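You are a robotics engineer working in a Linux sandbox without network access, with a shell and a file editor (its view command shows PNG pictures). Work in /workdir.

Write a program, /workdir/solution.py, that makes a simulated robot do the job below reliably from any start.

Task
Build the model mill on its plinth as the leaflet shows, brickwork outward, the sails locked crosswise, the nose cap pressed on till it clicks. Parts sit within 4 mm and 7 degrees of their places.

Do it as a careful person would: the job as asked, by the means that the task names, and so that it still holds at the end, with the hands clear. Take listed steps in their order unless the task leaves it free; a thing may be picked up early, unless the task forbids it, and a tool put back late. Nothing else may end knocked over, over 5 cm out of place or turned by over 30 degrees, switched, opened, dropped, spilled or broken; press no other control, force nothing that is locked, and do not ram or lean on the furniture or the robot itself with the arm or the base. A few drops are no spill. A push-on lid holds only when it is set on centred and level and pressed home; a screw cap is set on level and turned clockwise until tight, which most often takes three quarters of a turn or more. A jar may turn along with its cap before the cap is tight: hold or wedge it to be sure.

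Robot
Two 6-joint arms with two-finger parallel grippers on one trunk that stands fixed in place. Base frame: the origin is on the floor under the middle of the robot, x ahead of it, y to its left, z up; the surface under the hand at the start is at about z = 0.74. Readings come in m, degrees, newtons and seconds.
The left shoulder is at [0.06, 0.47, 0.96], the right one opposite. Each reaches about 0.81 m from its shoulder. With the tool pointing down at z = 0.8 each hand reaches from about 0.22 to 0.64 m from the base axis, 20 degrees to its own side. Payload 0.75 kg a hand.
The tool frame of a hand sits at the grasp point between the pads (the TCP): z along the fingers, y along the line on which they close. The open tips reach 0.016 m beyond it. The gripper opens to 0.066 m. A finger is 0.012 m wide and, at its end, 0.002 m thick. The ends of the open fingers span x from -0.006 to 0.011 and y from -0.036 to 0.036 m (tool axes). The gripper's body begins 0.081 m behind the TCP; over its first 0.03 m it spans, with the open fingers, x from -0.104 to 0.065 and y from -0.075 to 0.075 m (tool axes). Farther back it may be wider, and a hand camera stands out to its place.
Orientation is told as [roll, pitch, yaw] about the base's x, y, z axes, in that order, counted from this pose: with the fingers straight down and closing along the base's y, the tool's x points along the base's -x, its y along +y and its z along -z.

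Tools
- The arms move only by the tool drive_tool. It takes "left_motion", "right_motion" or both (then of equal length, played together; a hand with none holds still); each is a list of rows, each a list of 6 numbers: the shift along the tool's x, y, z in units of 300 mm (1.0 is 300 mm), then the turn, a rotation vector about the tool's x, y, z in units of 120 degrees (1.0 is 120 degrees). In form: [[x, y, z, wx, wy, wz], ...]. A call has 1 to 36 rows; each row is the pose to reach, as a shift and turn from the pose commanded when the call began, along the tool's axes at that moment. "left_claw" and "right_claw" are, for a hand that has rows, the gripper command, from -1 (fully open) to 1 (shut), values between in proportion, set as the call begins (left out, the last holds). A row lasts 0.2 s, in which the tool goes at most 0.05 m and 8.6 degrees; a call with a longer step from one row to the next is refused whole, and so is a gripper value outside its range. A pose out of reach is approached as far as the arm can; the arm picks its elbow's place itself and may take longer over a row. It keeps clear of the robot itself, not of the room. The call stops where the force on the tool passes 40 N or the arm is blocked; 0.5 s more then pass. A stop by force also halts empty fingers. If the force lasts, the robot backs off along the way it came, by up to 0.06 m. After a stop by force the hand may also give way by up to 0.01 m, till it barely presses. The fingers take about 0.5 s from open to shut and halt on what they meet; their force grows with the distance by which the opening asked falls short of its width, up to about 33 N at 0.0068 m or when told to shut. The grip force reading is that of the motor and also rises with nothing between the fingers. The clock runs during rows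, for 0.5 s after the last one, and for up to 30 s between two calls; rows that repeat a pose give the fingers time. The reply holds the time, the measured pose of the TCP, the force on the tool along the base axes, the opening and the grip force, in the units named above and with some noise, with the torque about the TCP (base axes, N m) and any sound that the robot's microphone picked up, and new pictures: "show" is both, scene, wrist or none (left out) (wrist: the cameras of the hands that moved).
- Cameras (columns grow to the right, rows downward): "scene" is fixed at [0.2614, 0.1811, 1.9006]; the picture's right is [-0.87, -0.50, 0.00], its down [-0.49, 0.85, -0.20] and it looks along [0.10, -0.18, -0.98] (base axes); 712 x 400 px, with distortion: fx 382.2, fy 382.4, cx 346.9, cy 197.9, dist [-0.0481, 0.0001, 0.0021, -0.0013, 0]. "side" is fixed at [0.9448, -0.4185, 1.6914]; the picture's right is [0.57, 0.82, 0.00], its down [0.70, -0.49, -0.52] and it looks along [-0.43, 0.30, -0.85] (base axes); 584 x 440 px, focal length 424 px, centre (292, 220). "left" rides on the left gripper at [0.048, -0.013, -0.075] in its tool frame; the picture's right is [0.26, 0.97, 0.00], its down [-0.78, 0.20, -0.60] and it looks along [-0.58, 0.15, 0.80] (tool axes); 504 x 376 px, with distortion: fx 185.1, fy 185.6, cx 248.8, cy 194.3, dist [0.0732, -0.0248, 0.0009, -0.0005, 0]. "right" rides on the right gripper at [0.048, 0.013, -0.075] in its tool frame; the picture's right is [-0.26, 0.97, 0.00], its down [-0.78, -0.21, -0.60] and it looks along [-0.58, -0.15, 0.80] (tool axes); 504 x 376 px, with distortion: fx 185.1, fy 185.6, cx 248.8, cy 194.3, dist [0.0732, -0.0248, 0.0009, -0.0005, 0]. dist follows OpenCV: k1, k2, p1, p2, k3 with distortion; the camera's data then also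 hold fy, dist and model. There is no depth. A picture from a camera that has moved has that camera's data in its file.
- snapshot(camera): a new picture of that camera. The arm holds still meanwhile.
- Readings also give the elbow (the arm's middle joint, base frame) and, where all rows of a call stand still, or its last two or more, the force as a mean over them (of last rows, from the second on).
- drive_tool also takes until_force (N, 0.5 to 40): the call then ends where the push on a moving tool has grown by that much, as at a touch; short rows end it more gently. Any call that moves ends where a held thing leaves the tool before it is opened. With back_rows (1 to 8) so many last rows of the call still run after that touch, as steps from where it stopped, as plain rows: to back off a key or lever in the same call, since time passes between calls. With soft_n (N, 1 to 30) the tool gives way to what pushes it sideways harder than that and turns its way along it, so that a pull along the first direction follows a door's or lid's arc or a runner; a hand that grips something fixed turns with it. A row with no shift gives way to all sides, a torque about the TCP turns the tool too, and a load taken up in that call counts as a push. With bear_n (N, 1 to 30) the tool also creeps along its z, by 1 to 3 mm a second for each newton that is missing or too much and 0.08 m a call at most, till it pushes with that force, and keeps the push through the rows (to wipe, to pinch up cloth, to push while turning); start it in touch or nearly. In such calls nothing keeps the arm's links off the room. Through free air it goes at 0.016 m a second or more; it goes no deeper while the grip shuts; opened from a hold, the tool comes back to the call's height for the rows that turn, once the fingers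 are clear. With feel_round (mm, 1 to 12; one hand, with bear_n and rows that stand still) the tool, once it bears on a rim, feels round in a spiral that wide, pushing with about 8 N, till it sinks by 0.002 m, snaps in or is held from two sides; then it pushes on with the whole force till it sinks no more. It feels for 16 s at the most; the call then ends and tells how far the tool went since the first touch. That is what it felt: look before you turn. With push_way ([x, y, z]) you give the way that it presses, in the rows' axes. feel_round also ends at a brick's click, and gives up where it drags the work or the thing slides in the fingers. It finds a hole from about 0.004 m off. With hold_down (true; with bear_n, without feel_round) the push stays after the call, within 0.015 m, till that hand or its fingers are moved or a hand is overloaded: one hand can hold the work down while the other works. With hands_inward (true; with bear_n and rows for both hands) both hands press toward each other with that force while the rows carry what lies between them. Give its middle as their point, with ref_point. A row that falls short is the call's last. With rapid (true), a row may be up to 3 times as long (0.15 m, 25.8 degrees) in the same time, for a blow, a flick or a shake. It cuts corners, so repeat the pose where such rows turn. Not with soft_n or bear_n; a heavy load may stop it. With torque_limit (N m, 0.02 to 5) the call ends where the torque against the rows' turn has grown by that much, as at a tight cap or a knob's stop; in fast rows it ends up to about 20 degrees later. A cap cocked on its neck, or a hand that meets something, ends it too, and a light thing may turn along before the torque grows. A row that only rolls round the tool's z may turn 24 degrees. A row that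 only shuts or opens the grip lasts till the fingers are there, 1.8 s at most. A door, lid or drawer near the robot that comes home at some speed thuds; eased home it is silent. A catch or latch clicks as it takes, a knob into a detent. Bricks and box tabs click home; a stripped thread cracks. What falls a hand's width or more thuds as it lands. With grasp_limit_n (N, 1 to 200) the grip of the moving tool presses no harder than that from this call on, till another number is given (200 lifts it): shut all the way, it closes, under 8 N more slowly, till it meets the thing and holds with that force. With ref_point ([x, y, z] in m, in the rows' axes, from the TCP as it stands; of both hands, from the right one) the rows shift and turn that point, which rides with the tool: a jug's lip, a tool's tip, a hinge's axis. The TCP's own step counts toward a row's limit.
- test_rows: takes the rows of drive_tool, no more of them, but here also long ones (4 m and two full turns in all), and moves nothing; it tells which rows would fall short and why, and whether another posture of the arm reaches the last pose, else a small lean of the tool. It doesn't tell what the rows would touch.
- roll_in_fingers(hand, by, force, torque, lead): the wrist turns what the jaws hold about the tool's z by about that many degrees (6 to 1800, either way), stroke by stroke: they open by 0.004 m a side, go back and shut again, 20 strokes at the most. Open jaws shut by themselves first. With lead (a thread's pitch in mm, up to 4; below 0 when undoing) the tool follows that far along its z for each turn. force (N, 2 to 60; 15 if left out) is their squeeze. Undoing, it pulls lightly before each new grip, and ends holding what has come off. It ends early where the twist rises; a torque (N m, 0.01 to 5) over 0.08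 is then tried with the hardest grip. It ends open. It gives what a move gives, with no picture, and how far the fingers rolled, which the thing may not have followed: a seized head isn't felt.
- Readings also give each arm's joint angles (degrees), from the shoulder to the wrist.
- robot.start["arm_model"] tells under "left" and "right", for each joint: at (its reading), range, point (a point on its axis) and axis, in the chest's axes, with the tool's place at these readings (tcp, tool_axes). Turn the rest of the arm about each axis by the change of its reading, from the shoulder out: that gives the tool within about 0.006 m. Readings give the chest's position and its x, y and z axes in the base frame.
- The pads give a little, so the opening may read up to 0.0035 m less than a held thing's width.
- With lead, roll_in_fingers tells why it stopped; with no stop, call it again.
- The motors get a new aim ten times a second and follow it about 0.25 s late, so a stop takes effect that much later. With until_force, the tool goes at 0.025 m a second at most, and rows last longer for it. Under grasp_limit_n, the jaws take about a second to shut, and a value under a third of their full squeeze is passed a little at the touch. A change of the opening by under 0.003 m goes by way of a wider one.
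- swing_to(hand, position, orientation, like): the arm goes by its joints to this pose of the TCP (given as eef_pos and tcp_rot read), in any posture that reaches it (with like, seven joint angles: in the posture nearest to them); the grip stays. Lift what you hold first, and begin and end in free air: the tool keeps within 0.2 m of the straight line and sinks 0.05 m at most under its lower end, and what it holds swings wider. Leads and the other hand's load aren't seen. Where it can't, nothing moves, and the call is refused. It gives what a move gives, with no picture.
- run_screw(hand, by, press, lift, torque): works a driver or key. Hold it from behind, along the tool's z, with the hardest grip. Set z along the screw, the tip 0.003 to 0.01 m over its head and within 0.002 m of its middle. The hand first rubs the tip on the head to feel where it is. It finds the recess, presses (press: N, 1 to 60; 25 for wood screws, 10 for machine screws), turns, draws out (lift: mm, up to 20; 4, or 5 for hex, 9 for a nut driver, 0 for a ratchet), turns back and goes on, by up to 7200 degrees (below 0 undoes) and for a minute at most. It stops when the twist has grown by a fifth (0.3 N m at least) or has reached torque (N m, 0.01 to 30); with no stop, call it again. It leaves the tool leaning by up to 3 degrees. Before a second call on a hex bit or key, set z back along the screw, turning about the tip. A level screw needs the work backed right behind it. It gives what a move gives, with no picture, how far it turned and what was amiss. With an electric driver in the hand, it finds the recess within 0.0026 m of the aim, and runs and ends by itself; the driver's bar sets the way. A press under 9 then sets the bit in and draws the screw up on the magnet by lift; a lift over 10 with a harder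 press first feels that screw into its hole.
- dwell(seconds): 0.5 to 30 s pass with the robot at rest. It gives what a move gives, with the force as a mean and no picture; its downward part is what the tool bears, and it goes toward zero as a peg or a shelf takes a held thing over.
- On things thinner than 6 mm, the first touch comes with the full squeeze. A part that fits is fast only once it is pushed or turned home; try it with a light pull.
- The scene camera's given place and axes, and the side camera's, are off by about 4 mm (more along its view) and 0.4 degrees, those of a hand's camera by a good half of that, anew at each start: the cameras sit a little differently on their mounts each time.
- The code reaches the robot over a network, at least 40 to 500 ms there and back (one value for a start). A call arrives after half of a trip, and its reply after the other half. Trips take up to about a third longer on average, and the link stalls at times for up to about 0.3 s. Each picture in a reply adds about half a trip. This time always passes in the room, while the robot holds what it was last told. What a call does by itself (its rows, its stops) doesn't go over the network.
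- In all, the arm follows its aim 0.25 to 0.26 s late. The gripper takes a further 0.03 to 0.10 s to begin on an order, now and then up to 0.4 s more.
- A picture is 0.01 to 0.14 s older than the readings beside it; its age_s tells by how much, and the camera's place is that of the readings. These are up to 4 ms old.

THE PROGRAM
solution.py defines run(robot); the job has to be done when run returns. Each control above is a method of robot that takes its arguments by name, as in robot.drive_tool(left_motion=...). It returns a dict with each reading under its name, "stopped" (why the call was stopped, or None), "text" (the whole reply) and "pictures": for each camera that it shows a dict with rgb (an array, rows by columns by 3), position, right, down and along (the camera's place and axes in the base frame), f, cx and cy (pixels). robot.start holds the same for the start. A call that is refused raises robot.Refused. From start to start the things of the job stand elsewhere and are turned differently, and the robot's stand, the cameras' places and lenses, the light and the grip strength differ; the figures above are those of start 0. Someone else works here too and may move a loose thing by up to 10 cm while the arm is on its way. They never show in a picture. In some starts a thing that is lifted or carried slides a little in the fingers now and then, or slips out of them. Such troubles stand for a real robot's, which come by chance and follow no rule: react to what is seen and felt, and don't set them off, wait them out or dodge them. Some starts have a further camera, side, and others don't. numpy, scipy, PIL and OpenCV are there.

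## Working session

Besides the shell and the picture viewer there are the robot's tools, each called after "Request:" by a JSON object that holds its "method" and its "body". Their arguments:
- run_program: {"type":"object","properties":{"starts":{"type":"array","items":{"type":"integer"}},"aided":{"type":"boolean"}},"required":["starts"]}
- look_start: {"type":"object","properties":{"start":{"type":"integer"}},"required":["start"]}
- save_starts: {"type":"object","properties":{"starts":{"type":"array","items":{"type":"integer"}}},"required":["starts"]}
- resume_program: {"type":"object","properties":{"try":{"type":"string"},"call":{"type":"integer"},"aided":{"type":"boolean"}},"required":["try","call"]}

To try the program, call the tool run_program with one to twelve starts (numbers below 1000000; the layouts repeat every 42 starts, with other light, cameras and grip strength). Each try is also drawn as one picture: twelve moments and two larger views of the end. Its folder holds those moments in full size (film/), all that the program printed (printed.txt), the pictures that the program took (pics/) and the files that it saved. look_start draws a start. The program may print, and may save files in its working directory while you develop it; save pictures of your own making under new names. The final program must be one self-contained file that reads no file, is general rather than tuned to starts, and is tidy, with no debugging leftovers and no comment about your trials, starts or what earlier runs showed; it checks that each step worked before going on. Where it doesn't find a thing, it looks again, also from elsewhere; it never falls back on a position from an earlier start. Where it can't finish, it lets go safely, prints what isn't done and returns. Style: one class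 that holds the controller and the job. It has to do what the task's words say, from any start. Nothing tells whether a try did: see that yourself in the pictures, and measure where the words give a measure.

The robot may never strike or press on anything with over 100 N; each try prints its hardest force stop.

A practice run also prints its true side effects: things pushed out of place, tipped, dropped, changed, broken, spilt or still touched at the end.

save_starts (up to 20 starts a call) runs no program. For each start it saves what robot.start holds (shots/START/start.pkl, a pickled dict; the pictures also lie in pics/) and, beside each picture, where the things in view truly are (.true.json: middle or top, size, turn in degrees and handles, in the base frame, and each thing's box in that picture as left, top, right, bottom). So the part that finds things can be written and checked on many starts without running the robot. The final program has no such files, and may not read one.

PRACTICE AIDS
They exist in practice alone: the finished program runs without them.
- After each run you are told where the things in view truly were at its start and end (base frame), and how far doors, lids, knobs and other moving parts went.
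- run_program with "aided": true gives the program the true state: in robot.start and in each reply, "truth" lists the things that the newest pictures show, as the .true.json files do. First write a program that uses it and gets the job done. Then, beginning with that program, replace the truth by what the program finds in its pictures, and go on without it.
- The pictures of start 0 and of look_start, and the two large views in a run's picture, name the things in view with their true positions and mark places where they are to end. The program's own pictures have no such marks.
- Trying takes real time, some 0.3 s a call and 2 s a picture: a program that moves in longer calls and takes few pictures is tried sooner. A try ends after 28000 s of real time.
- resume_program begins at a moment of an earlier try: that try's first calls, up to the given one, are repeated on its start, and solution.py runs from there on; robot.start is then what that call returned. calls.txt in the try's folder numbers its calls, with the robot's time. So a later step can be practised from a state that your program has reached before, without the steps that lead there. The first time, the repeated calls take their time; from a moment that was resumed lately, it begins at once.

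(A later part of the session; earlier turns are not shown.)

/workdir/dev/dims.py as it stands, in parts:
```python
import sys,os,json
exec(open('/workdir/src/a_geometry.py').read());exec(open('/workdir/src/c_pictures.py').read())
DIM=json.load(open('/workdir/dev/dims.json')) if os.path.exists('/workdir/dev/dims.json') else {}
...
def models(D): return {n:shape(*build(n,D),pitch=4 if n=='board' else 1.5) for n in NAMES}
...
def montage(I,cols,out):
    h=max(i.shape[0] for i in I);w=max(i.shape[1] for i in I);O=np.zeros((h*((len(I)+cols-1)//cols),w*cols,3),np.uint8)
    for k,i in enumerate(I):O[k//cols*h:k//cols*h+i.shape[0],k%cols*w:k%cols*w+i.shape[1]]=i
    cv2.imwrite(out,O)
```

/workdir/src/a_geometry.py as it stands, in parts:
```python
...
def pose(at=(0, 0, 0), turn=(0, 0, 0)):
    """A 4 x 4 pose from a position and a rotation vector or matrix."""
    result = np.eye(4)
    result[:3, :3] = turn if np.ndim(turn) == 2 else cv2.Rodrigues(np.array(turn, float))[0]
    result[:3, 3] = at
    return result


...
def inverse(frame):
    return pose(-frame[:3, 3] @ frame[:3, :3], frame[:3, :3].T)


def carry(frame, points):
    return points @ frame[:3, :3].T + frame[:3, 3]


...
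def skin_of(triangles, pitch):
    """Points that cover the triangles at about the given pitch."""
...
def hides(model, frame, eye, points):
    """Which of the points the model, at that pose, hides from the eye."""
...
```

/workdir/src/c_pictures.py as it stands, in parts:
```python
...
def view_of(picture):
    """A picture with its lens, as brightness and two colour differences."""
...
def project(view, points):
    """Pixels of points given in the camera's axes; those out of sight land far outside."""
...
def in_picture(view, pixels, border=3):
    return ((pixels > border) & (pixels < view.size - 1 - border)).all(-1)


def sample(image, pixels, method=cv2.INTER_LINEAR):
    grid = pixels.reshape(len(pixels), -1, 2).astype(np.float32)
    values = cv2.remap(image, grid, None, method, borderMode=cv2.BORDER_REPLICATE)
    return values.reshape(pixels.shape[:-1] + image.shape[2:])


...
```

View /workdir/start0/pics/000_scene.png

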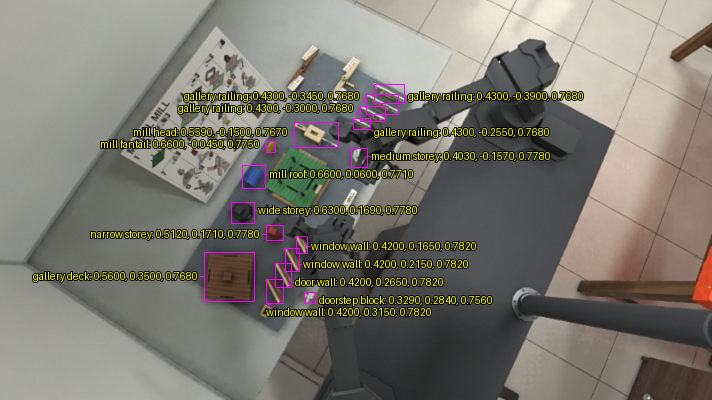

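View /workdir/tmp/l1.png

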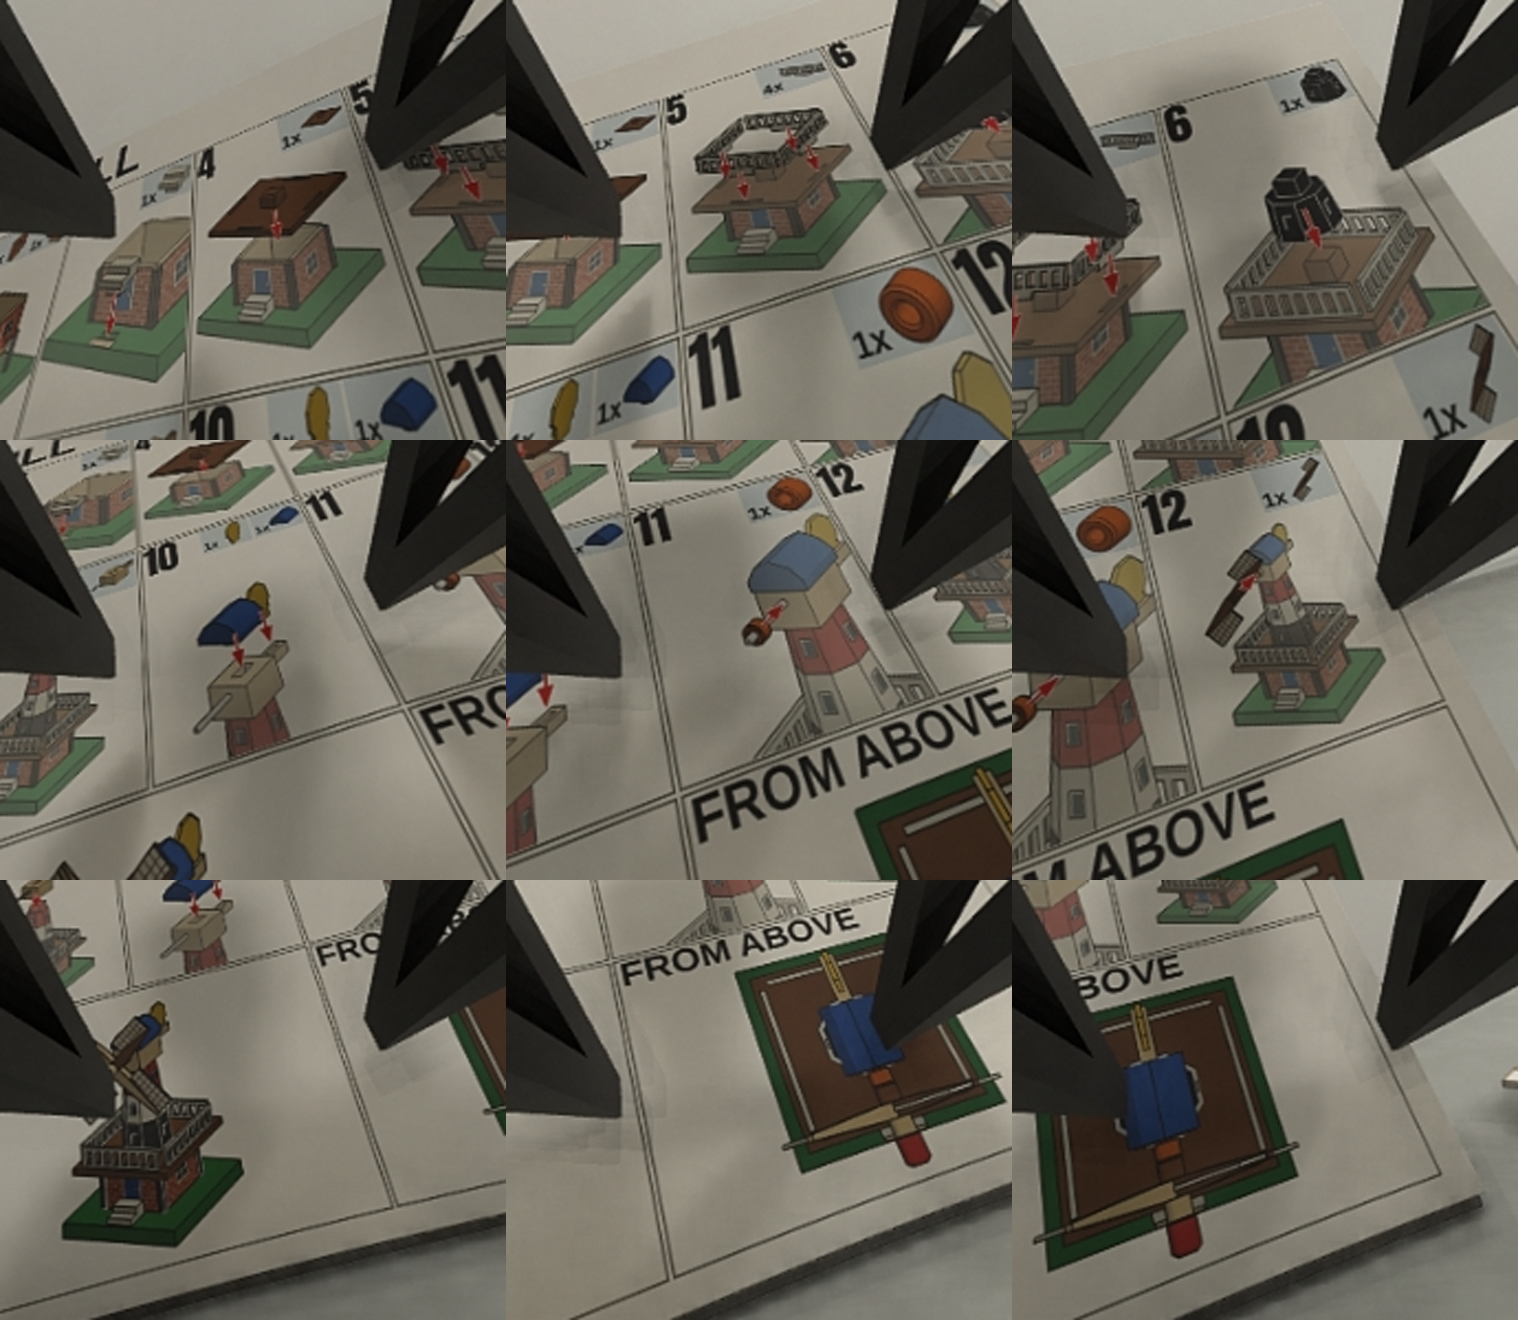

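View /workdir/tmp/o0.png

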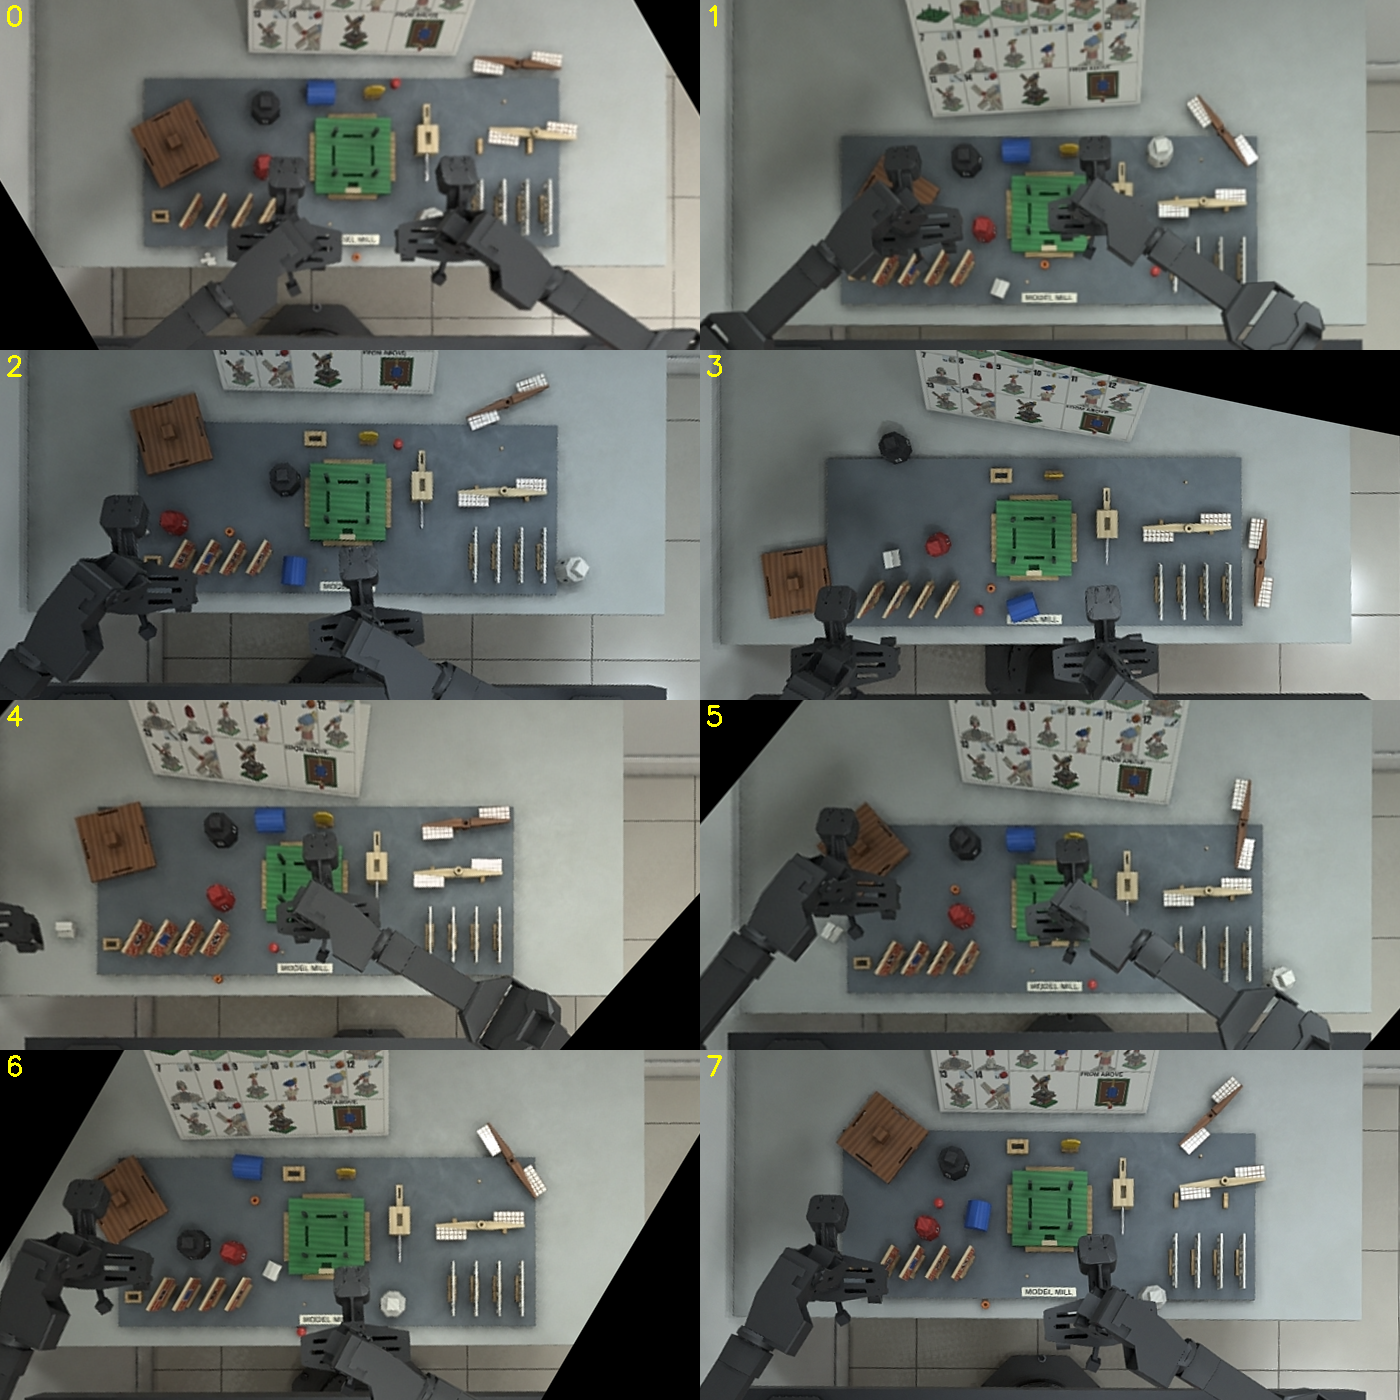

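```bash
cd /workdir && cat dev/fing.py && cat tmp/e2.py | head -60 && cat shots/9/pics/*scene.true.json | head -c 3500; ls pics | head -30; ls runs; nproc; free -m
```

```text
from ba import *
import kin
MOUNT={h:pose([.048,y,-.0745],v) for h,y,v in(('left',-.0125,[-.54422,-.41922,1.26466]),('right',.0125,[-.44807,-.58357,1.75934]))}
pics=[]
for s in(513,2):
    for n,h,G,_,r in pickle.load(open(f'/workdir/runs/010_start{s}/log.pkl','rb')):
        if n=='gap':pics.append((s,h,r[h+'_finger_gap'],view_of(r['pictures'][h])))
for s in list(range(3,40))+[345,471,177]:
    r=kin.start(s)
    for h in MOUNT:pics.append((s,h,.066,view_of(r['pictures'][h])))
MT={(s,h):MOUNT[h] for s,h,_,_ in pics};F=['finger0','finger1']
def scene(M,s,h,g): m=inverse(MT[s,h]);return [(M[0],m@pose(Y*g/2)),(M[1],m@pose(-Y*g/2))]
rng=np.random.default_rng(0)
def coarse():
  M=[shape(*build(n,DIM),pitch=.7) for n in F]
  for s,h,g,v in pics:
    if g<.06:continue
    MT[s,h]=MOUNT[h];sc=scene(M,s,h,g);E=[visible_edges(v,m,f,most=120) for m,f in sc];sig=np.diag(spread(2,.3)**2)
    pts=np.vstack([carry(f,e.points) for e,(m,f) in zip(E,sc)]);e=Record(normals=np.vstack([e.normals for e in E]));m=np.zeros(6)
    for tol,n in((10,1000),(8,400),(6,400),(5,400),(4,400),(4,400)):
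        tw=rng.multivariate_normal(m,sig,n);tw[0]=m
        q=edge_support(v,e,project(v,(pts[None]-tw[:,None,:3])@rotation(tw[:,3:])),tol).mean(1)
        b=np.argsort(-q)[:25];m=tw[b[0]];sig=np.cov(tw[b].T)
    MT[s,h]=nudged(MT[s,h],m)
def fit(sched,use):
  for reach,sg in sched:
    M=[shape(*build(n,DIM),pitch=.7) for n in F];keys=[k for k in INIT if k.startswith('finger')]
    dV=[[(corners(n,{**DIM,k:DIM.get(k,INIT[k])+1e-3})-corners(n,DIM))*1e3 for k in keys] for n in F]
    nd=len(keys);ix={k:nd+6*i for i,k in enumerate(MT)};N=nd+6*len(ix);H=np.zeros((N,N));b=np.zeros(N);H[range(nd),range(nd)]=.5;st=[]
    for k in MT:i=ix[k]+np.arange(6);w=1/spread(2,.25)**2;H[i,i]+=w;b[i]+=w*twist_between(MT[k],MOUNT[k[1]])
    for s,h,g,v in use:
        sc=scene(M,s,h,g)
        for j,(mod,f) in enumerate(sc):
            e=visible_edges(v,mod,f,[sc[1-j]],most=150)
            d,q=find_edges(v,e,reach);w=q*np.exp(-.5*(d/sg)**2);w=w/(w.sum(1,keepdims=True)+.15);W=w.sum(1);r=(w*d).sum(1)/(W+1e-9)
            J=edge_rates(v,e,f);a,bb,sh=[x[e.chosen] for x in mod.source]
            JJ=np.column_stack([-J@adjoint(inverse(f))]+[np.sum((g_[a]*(1-sh)+g_[bb]*sh)*J[:,:3],1) for g_ in dV[j]]);I=np.r_[ix[s,h]+np.arange(6),range(nd)]
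            k=W/max(sg,1)**2*.1*np.where(e.crease,.3,1);H[np.ix_(I,I)]+=JJ.T@(JJ*k[:,None]);b[I]+=JJ.T@(k*r);st.append((len(W),W.sum(),(W*r*r).sum()))
    x=np.linalg.solve(H,b)
    for j,k in enumerate(keys):DIM[k]=round(DIM.get(k,INIT[k])+x[j],3)
    for k in MT:MT[k]=nudged(MT[k],x[ix[k]:ix[k]+6])
  t=np.sum(st,0);print(t[1]/t[0],np.sqrt(t[2]/t[1]),{k[7:]:round(float(DIM[k]),1) for k in keys});return M
coarse();fit([(12,5)]*4+[(8,3)]*4+[(5,2)]*3,pics[:28]);coarse();M=fit([(8,3)]*3+[(5,1.5)]*4+[(3,1)]*4,pics)
for h in MOUNT:
    T=np.array([twist_between(MOUNT[h],m) for (s,hh),m in MT.items() if hh==h])/spread(1,1);print(h,T.mean(0).round(2),T.std(0).round(2),np.abs(T).max(0).round(2))
json.dump(DIM,open('dims.json','w'));pickle.dump(MT,open('../tmp/mt.pkl','wb'))
montage([draw(v,scene(M,s,h,g),1.8,(0,100,504,376)) for s,h,g,v in[pics[i] for i in(7,9,11,2,30,41)]],2,'../tmp/a.png')
import sys;sys.path.insert(0,'/workdir/dev')
from ba import *
import arm as A
from scipy.optimize import least_squares
O=pickle.load(open('/workdir/tmp/poses.pkl','rb'))
O=[o for o in O if not(o['start']==513 and o['name'] in('rail_r72','sailA_r75','sailB_r80'))]
def chain(h,q,L=np.zeros((6,6))):
    F=pose([.06,.47*A.SIDE[h],.96]);Fs=[]
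    for off,ax,a,l in zip([(0,0,0),(0,0,0),(.05955,0,.3),(0,0,.3),(0,0,0),(0,0,0)],[Z,Y,Y,Z,Y,Z],q,L):
        F=nudged(F@pose(off),l)@pose(turn=ax*a);Fs.append(F)
    return F@pose(Z*.1998),Fs
def torque(h,q):
    T,Fs=chain(h,q);com=[(1,.79,carry(Fs[1],np.array([.01,0,.2]))),(2,.32,carry(Fs[2],Z*.1)),(3,.41,carry(Fs[2],Z*.25)),(4,.12,carry(Fs[4],Z*.047)),(5,.6,carry(Fs[5],np.array([-.015,0,.115])))]
    return np.array([sum(np.cross(c-Fs[j][:3,3],-Z*9.81*m)@Fs[j][:3,:3]@ax for k,m,c in com if k>=j) for j,ax in enumerate([Z,Y,Y,Z,Y,Z])])
for o in O:o['qi']=A.ik(o['h'],o['Tr']);o['tau']=torque(o['h'],o['qi'])
print(np.std([o['qi']-o['q'] for o in O if o['h']=='left'],0)/DEG,np.mean([o['qi']-o['q'] for o in O if o['h']=='left'],0)/DEG)
for name,sig in(('off+base',[3,5,1,0,0,0]),('off+base+comp',[3,5,1,1,0,0]),('off+comp+len',[3,0,0,1,3,0]),('all',[3,5,1,1,3,.3])):
  print('==',name)
  for k in sorted({(o['start'],o['h']) for o in O}):
    if name!='off+base+comp' and k[0]!=513:continue
    U=[o for o in O if (o['start'],o['h'])==k and o['w']>.74]
    def res(x):
        L=np.zeros((6,6));L[0]=x[6:12]*spread(sig[1],sig[2]);L[1:]=x[24:].reshape(5,6)*spread(sig[4],sig[5])
        return [twist_between(o['C'],nudged(chain(k[1],o['qi']+x[:6]*sig[0]*DEG+x[12:18]*sig[3]*DEG*o['tau'],L)[0]@o['m'],x[18:24]*spread(.4,.25))) for o in U]
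    def f(x): return np.r_[np.concatenate([r/spread(.3,.12) for r in res(x)]),x]
    r=least_squares(f,np.zeros(54),method='lm',max_nfev=230);x=r.x;R=np.array([adjoint(o['m'])@t for o,t in zip(U,res(x))])/spread(1,1)
    print(k,len(U),'rms',(1.48*np.median(np.abs(R),0)).round(2),'max',np.abs(R).max(0).round(1));print('    off',(x[:6]*sig[0]).round(2),'base',(x[6:12]*spread(sig[1],sig[2])/spread(1,1)).round(2),'comp',(x[13:17]*sig[3]).round(2))
{"time_s": 0.0, "things": [{"name": "door wall", "centre": [0.32, 0.265, 0.782], "size": [0.071, 0.006, 0.061], "yaw": -30.0, "tilt": 0, "foot_top_z": [0.752, 0.813], "box": [414, 243, 440, 258]}, {"name": "window wall", "centre": [0.32, 0.165, 0.782], "size": [0.071, 0.006, 0.061], "yaw": -30.0, "tilt": 0, "foot_top_z": [0.752, 0.813], "box": [386, 224, 410, 239]}, {"name": "window wall", "centre": [0.32, 0.215, 0.782], "size": [0.071, 0.006, 0.061], "yaw": -30.0, "tilt": 0, "foot_top_z": [0.752, 0.813], "box": [400, 233, 425, 248]}, {"name": "window wall", "centre": [0.32, 0.315, 0.782], "size": [0.071, 0.006, 0.061], "yaw": -30.0, "tilt": 0, "foot_top_z": [0.752, 0.813], "box": [428, 254, 455, 268]}, {"name": "doorstep block", "centre": [0.393, 0.355, 0.763], "size": [0.032, 0.028, 0.025], "yaw": -13.0, "tilt": 0, "foot_top_z": [0.751, 0.776], "box": [431, 284, 447, 299]}, {"name": "gallery deck", "centre": [0.561, 0.372, 0.768], "size": [0.132, 0.132, 0.034], "yaw": 84.0, "tilt": 0, "foot_top_z": [0.751, 0.785], "box": [378, 311, 445, 383]}, {"name": "gallery railing", "centre": [0.33, -0.255, 0.768], "size": [0.108, 0.004, 0.032], "yaw": 0.0, "tilt": 0, "foot_top_z": [0.752, 0.784], "box": [272, 145, 295, 174]}, {"name": "gallery railing", "centre": [0.33, -0.3, 0.768], "size": [0.108, 0.004, 0.032], "yaw": 0.0, "tilt": 0, "foot_top_z":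 [0.752, 0.784], "box": [260, 138, 283, 167]}, {"name": "gallery railing", "centre": [0.33, -0.345, 0.768], "size": [0.108, 0.004, 0.032], "yaw": 0.0, "tilt": 0, "foot_top_z": [0.752, 0.784], "box": [249, 131, 273, 159]}, {"name": "gallery railing", "centre": [0.33, -0.39, 0.768], "size": [0.108, 0.004, 0.032], "yaw": 0.0, "tilt": 0, "foot_top_z": [0.752, 0.784], "box": [237, 124, 261, 152]}, {"name": "wide storey", "centre": [0.536, 0.134, 0.778], "size": [0.058, 0.058, 0.055], "yaw": -166.0, "tilt": 0, "foot_top_z": [0.751, 0.806], "box": [335, 277, 358, 299]}, {"name": "medium storey", "centre": [0.319, -0.123, 0.778], "size": [0.052, 0.052, 0.055], "yaw": -173.0, "tilt": 0, "foot_top_z": [0.751, 0.806], "box": [311, 171, 328, 191]}, {"name": "narrow storey", "centre": [0.447, 0.184, 0.778], "size": [0.046, 0.046, 0.055], "yaw": -112.0, "tilt": 0, "foot_top_z": [0.751, 0.806], "box": [370, 264, 387, 281]}, {"name": "mill head", "centre": [0.459, -0.15, 0.767], "size": [0.04, 0.032, 0.153], "yaw": -90.0, "tilt": 90, "foot_top_z": [0.751, 0.783], "box": [266, 194, 296, 233]}, {"name": "mill roof", "centre": [0.56, 0.06, 0.771], "size": [0.046, 0.054, 0.039], "yaw": 0.0, "tilt": 0, "foot_top_z": [0.752, 0.791], "box": [308, 267, 333, 292]}, {"name": "mill fantail", "centre": [0.56, -0.045, 0.775], "size": [0.037, 0.004, 0.047], "yaw": -90.0, "tilt": 0, "foot_top_z": [0.752, 0.799], "box": [285, 253, 296, 262]}]}002_start1
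005_start9
006_start9
008_start513
009_start177
009_start345
009_start471
009_start513
010_start2
010_start513
011_start0
012_start0
012_start9
013_start0
013_start9
2
               total        used        free      shared  buff/cache   available
Mem:            3984         379        3414          13         413        3605
Swap:              0           0           0
```

```bash
cd /workdir
head -c 900 runs/010_start2/calls.txt; ls runs/010_start2 runs/010_start2/pics | head -20; cat runs/010_start2/pics/$(ls runs/010_start2/pics | grep json | tail -1); df -h . | tail -1; python3 - <<'E'
import pickle
L=pickle.load(open('/workdir/runs/010_start2/log.pkl','rb'))
print(L[3][4]['text']); print(L[1][4]['text'][:300]); print({k:v for k,v in L[0][4].items() if k not in('pictures','text','arm_model')}.keys())
E
```

```text
1 1.6 s swing_to
2 4.0 s swing_to
3 6.0 s drive_tool
4 7.4 s drive_tool
5 9.2 s drive_tool
6 10.9 s drive_tool
7 12.7 s drive_tool
8 14.4 s drive_tool
9 16.2 s drive_tool
10 18.1 s drive_tool
11 20.5 s drive_tool
12 21.5 s drive_tool
13 22.8 s dwell
14 24.1 s dwell
15 25.9 s dwell
16 28.7 s dwell
17 33.5 s dwell
18 42.3 s dwell
19 43.5 s drive_tool
20 44.8 s drive_tool
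21 45.9 s drive_tool
22 47.1 s drive_tool
23 48.4 s drive_tool
24 49.6 s drive_tool
25 50.8 s drive_tool
26 52.0 s drive_tool
27 53.2 s drive_tool
28 54.4 s drive_tool
29 55.6 s drive_tool
30 56.8 s drive_tool
31 58.1 s drive_tool
32 59.3 s drive_tool
33 60.5 s drive_tool
34 62.3 s dwell
35 67.1 s dwell
36 69.3 s drive_tool
37 70.6 s dwell
38 72.0 s dwell
39 73.8 s dwell
40 76.6 s dwell
41 81.4 s dwell
42 90.2 s dwell
43 91.4 s drive_tool
44 92.6 s drive_tool
45 93.8 s drive_tool
46 95.0 s drive_tool
47 96.3 s drive_tool
4runs/010_start2:
calls.txt
film
film.png
log.pkl
pics
printed.txt
solution.py

runs/010_start2/pics:
000_left.json
000_left.png
000_right.json
000_right.png
000_scene.json
000_scene.png
000_side.json
000_side.png
005_left.json
005_left.png
{"position": [0.3461, 0.0947, 1.0346], "right": [0.9632, 0.1536, -0.2207], "down": [0.2193, 0.0256, 0.9754], "along": [0.1554, -0.9878, -0.009], "f": 185.1, "cx": 248.8, "cy": 194.3, "fy": 185.6, "dist": [0.0732, -0.0248, 0.0009, -0.0005, 0], "model": "radial", "age_s": 0.023}/dev/vda        252G  2.2G   79G   3% /
time: 6.0
left_eef_pos: [0.4941, 0.334, 0.98]
left_tcp_rot: [0.4, -43.4, 0.1]
left_wrist_force: [-4.1, 3.8, 0.0]
left_torque: [0.0, 0.03, -0.01]
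left_finger_gap: 0.0657
left_finger_force: 0.0
left_joint angles: [24.9, -0.1, 0.0, 116.8, -38.7, 28.4, 53.9]
left_elbow: [0.1144, 0.4442, 1.2599]
right_eef_pos: [0.2788, -0.4188, 0.9963]
right_tcp_rot: [-0.2, 0.9, 0.1]
right_wrist_force: [2.7, 1.8, 1.5]
right_torque: [0.0, 0.06, -0.1]
right_finger_gap: 0.066
right_finger_force: 0.1
right_joint angles: [13.1, -23.6, 0.0, 125.6, 0.0, 78.9, 12.9]
right_elbow: [-0.0029, -0.4836, 1.2593]
left joints allow a turn about the tool's z of: [230.0, -120.0]
chest position: [0.0, 0.0, 0.9602]
chest axes: [[1.0, 0.0, 0.0], [0.0, 1.0, 0.0], [0.0, 0.0, 1.0]]
time: 1.6
left_eef_pos: [0.2797, 0.4194, 0.9967]
left_tcp_rot: [0.2, 1.0, -0.1]
left_wrist_force: [3.6, -2.5, 1.6]
left_torque: [0.09, 0.01, 0.04]
left_finger_gap: 0.0657
left_finger_force: 0.0
left_joint angles: [12.9, -23.4, 0.0, 125.4, 0.0, 79.0, 12.8]
left_elbow: [-0.0032, 0.4835, 1.2598]
right_
dict_keys(['stopped', 'time', 'left_eef_pos', 'left_tcp_rot', 'left_wrist_force', 'left_torque', 'left_finger_gap', 'left_finger_force', 'left_joint angles', 'left_elbow', 'right_eef_pos', 'right_tcp_rot', 'right_wrist_force', 'right_torque', 'right_finger_gap', 'right_finger_force', 'right_joint angles', 'right_elbow', 'chest position', 'chest axes'])
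```

```bash
cd /workdir && python3 - <<'E'
import pickle,sys,cv2,numpy as np
sys.path.insert(0,'dev')
from dims import *
pics,P,MT=pickle.load(open('tmp/ba.pkl','rb'))
print(len(pics),[p['name'] for p in pics if p['start']==513])
for k,v in P.items(): print(k,((inverse(P['board'])@v)[:3,3]*1e3).round(1),Rotation.from_matrix(v[:3,:3]).as_euler('xyz',degrees=True).round(1))
U=[p for p in pics if p['start']==513]
montage([p['r']['pictures'][p['h']]['rgb'][...,::-1] for p in U[::len(U)//6][:6]],3,'tmp/a.png')
E
```

```text
221 ['head_r56', 'head_r57', 'head_r58', 'head_r59', 'fantail_r60', 'fantail_r61', 'fantail_r62', 'medium_r63', 'medium_r64', 'medium_r65', 'medium_r66', 'medium_r67', 'rail_r68', 'rail_r69', 'rail_r70', 'rail_r71', 'rail_r72', 'rail_r73', 'sailA_r74', 'sailA_r75', 'sailA_r76', 'sailA_r77', 'sailA_r78', 'sailB_r79', 'sailB_r80', 'sailB_r81', 'sailB_r82', 'ring_r83', 'ring_r84', 'ring_r85', 'cap_r86', 'cap_r87', 'cap_r88', 'plinth_6', 'plinth_7', 'plinth_8', 'plinthfront_9', 'roof_10', 'roof_11', 'wide_12', 'wide_13', 'wide_14', 'narrow_15', 'narrow_16', 'narrow_17', 'deck_18', 'deck_19', 'deck_20', 'step_21', 'step_22', 'step_23', 'wall_24', 'wall_25', 'wall_26', 'wall4_27', 'wall4_28', 'step0_29', 'step_31', 'step_33', 'step_35', 'step_37', 'step_39', 'step0_40', 'step_42', 'step_44', 'step_46', 'step_48', 'step_50', 'step0_53', 'step_55', 'step_57', 'step_59', 'step_61', 'step_63', 'step0_64', 'step_66', 'step_68', 'step_70', 'step_72', 'step_74']
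board [0. 0. 0.] [-0.  -0.2 -0. ]
plinth [10.   0.1 16.1] [-0.1 -0.2 -0. ]
deck [136.  377.4  15.9] [-0.1  0.1 84.4]
wide [111.  139.1   0.3] [ 0.000e+00  1.000e-01 -1.658e+02]
medium [-1.059e+02 -1.178e+02  1.000e-01] [ 1.000e-01  3.000e-01 -1.728e+02]
narrow [ 22.  189.1   0.2] [ 2.000e-01  1.000e-01 -1.116e+02]
head [  40.  -144.9    0.4] [-0.1 -0.3 -0.1]
roof [135.   65.1  12.3] [-0.3  0.1 90.1]
fantail [135.  -39.9  11.5] [ 0.1  0.  90. ]
step [-32.1 360.2  11. ] [-0.2 -0.1 76.8]
dark [ 190.9 -304.1    6.4] [ 0.2 -0.1 27.8]
light [  30.2 -305.1   16.1] [  0.6   0.1 -90. ]
ring [-108.  -204.9    0.7] [ 0.1 -0.1  0. ]
cap [-87.   59.    0.3] [ 0.2 -0.  -0. ]
wall0 [-105.   170.1   12.4] [ -0.   -0.3 -30.1]
rail0 [ -95.  -249.9    9.8] [ 0.1 -0.2 -0.1]
wall1 [-105.1  220.2   12.5] [  0.   -0.2 -30.1]
rail1 [ -94.9 -295.1    9.7] [-0.3 -0.3 -0.1]
wall2 [-105.2  270.1   12.5] [ -0.1  -0.2 -29.9]
rail2 [ -94.9 -340.2    9.7] [-0.  -0.2  0. ]
wall3 [-105.1  320.1   12.4] [  0.   -0.2 -30. ]
rail3 [ -94.9 -385.2    9.6] [ 0.4 -0.3  0. ]
```

View /workdir/tmp/a.png

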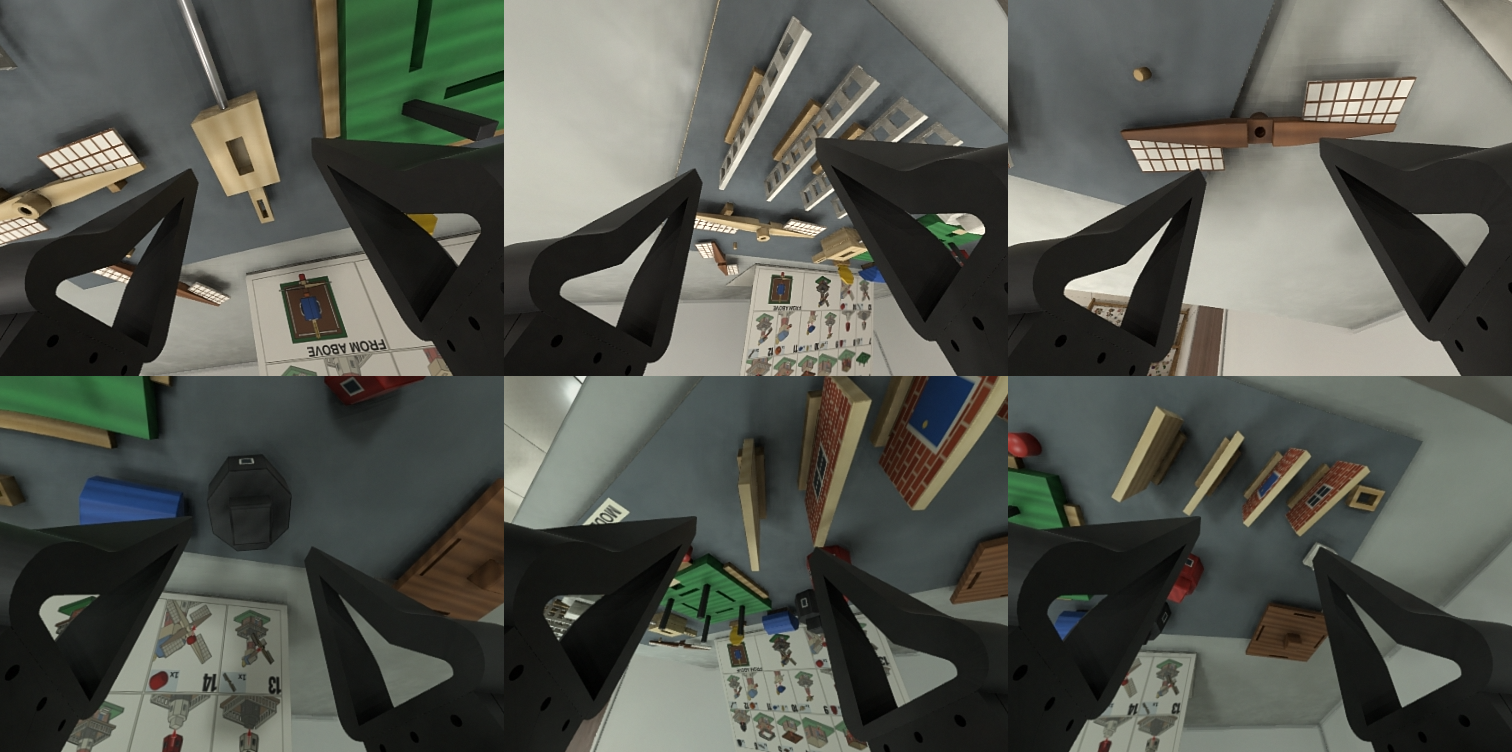

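```bash
cd /workdir && cp src/a_geometry.py dev/a_old.py && cp src/c_pictures.py dev/c_old.py && sed -i "s#/workdir/src/a_geometry.py#/workdir/dev/a_old.py#;s#/workdir/src/c_pictures.py#/workdir/dev/c_old.py#" dev/dims.py && cat > tmp/col.py <<'E'
import sys;sys.path.insert(0,'/workdir/dev')
from dims import *
import pickle,kin
pics,P,MT=pickle.load(open('/workdir/tmp/ba.pkl','rb'));M=models(DIM)
SK={n:skin_of(m.triangles,.012 if n=='board' else .004) for n,m in M.items() if 'finger' not in n}
rng=np.random.default_rng(0)
def sel(n,f): p=SK[n][f(SK[n].T*1e3)];return n,p[rng.permutation(len(p))[:200]]
al=lambda p:p[0]>-1e9
R={'mat':sel('board',lambda p:(abs(p[2])<.1)&(abs(p[0])<140)&(abs(p[1])<410)),'green':sel('plinth',lambda p:(p[2]<.1)&(np.maximum(abs(p[0]),abs(p[1]))>46)&(p[0]>-50)),
'deck':sel('deck',al),'wide':sel('wide',al),'medium':sel('medium',al),'narrow':sel('narrow',al),'head':sel('head',lambda p:p[0]>-28.5),'roof':sel('roof',al),'fantail':sel('fantail',al),'step':sel('step',al),
'dark':sel('dark',lambda p:abs(p[0])<27),'light':sel('light',lambda p:abs(p[0])<27),'cloth':sel('light',lambda p:abs(p[1])>10),'ring':sel('ring',al),'cap':sel('cap',al),'rail':sel('rail1',al),
'brick':sel('wall0',lambda p:(p[1]<-2.5)&(abs(p[0])>12)),'back':sel('wall3',lambda p:(p[1]>2.5)),'door':sel('wall2',lambda p:(p[1]<-2.5)&(abs(p[0])<8)&(abs(p[2]-25)<12)),
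'table':('board',np.array([[x,y,-.011] for x in np.arange(-.15,.25,.03) for y in(-.5,-.45,.45,.5)]))}
out={k:[] for k in R};matv={}
V=[(p['start'],p['h'],view_of(p['r']['pictures'][p['h']]),p['C'],p['r'][p['h']+'_finger_gap']/2) for p in pics[::2]]
for s,h,v,C,g in V:
    m=inverse(MT[s,h]);sc=[(M[k],inverse(C)@P[k]) for k in P]+[(M['finger0'],m@pose(Y*g)),(M['finger1'],m@pose(-Y*g))];got={}
    for k,(n,pt) in R.items():
        q=carry(inverse(C)@P[n],pt);q=q[in_picture(v,project(v,q))&(q[:,2]>.02)&(np.linalg.norm(q,axis=1)<.33)]
        for mm,f in sc:
            if len(q):q=q[~hides(mm,f,np.zeros(3),q)]
        if len(q)>8:got[k]=sample(v.rgb,project(v,q))
    if 'mat' in got:
        mat=np.median(got['mat'],0);matv.setdefault((s,h),[]).append(mat)
        for k,c in got.items():l=np.log((c+8)/(mat+8));out[k].append(np.c_[l.mean(1),l[:,0]-l[:,1],(l[:,0]+l[:,1])/2-l[:,2]])
for k,m in matv.items():print(k,np.median(m,0).round(),np.std(m,0).round(1))
for k,o in out.items():
    if o:o=np.vstack(o);print(k.ljust(8),len(o),*[np.percentile(o[:,i],[10,25,50,75,90]).round(2) for i in range(3)])
E
OMP_NUM_THREADS=1 python3 tmp/col.py
```

```text
(513, 'right') [90. 94. 92.] [ 9.5 10.  10.3]
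(513, 'left') [74. 82. 80.] [5.8 7.1 7.2]
(345, 'left') [86. 91. 92.] [8.7 9.1 9.3]
(345, 'right') [80. 88. 91.] [10.1 12.1 12.8]
(471, 'left') [74. 80. 82.] [5.4 6.1 6.1]
(471, 'right') [88. 95. 96.] [10.9 12.2 12.5]
(177, 'left') [79. 87. 91.] [6.7 7.4 8. ]
(177, 'right') [87. 93. 93.] [10.4 11.6 11.8]
mat      3545 [-0.26 -0.1   0.    0.07  0.16] [-0.02 -0.01  0.    0.01  0.02] [-0.02 -0.01 -0.    0.01  0.02]
green    3598 [-0.32 -0.15 -0.03  0.07  0.14] [-0.55 -0.51 -0.47 -0.41 -0.25] [0.18 0.19 0.21 0.23 0.33]
deck     868 [-0.74 -0.4  -0.25 -0.16 -0.08] [0.31 0.34 0.37 0.38 0.4 ] [0.38 0.44 0.49 0.52 0.56]
wide     4533 [-1.22 -1.06 -0.86 -0.65 -0.41] [0.01 0.04 0.05 0.07 0.09] [0.02 0.04 0.06 0.08 0.09]
medium   2048 [-0.12  0.06  0.29  0.47  0.69] [0.04 0.05 0.06 0.07 0.08] [0.07 0.09 0.11 0.13 0.14]
narrow   2516 [-0.93 -0.81 -0.61 -0.34 -0.12] [0.3  0.52 0.86 0.97 1.06] [0.19 0.33 0.51 0.59 0.64]
head     2203 [-0.46 -0.31 -0.03  0.53  0.7 ] [0.12 0.15 0.16 0.18 0.19] [0.26 0.32 0.36 0.42 0.46]
roof     4126 [-0.61 -0.35 -0.14 -0.    0.14] [-0.36 -0.32 -0.27 -0.15 -0.06] [-0.69 -0.65 -0.6  -0.39 -0.23]
fantail  256 [-0.44 -0.24  0.05  0.34  0.45] [0.13 0.14 0.16 0.21 0.26] [0.35 0.39 0.47 0.67 1.03]
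step     1656 [-0.06  0.12  0.43  0.61  0.7 ] [0.04 0.05 0.06 0.07 0.08] [0.08 0.09 0.11 0.12 0.13]
dark     444 [-1.1  -0.82 -0.56 -0.19 -0.01] [0.17 0.28 0.35 0.39 0.43] [0.22 0.36 0.46 0.53 0.6 ]
light    1698 [-0.41 -0.22  0.01  0.43  0.55] [0.13 0.15 0.17 0.19 0.21] [0.25 0.31 0.35 0.4  0.45]
ring     1301 [-0.82 -0.5  -0.24 -0.05  0.22] [0.25 0.39 0.5  0.58 0.63] [0.26 0.48 0.65 0.84 0.95]
cap      1876 [-0.9  -0.69 -0.38 -0.13  0.19] [0.33 0.53 0.81 0.98 1.06] [0.18 0.31 0.48 0.59 0.64]
rail     464 [-0.21 -0.05  0.08  0.2   0.42] [0.04 0.06 0.08 0.09 0.1 ] [0.06 0.08 0.13 0.16 0.18]
brick    2341 [-0.43 -0.28 -0.1   0.06  0.16] [0.19 0.42 0.52 0.62 0.73] [0.23 0.42 0.5  0.59 0.7 ]
back     1044 [-0.36 -0.25 -0.15  0.16  0.32] [0.13 0.15 0.17 0.18 0.19] [0.28 0.35 0.39 0.41 0.44]
door     512 [-0.57 -0.41 -0.35 -0.31 -0.24] [-0.4  -0.27 -0.17 -0.07  0.05] [-0.72 -0.61 -0.51 -0.38 -0.22]
table    111 [0.16 0.41 0.49 0.58 0.61] [0.03 0.04 0.04 0.05 0.06] [0.07 0.07 0.08 0.09 0.1 ]
```

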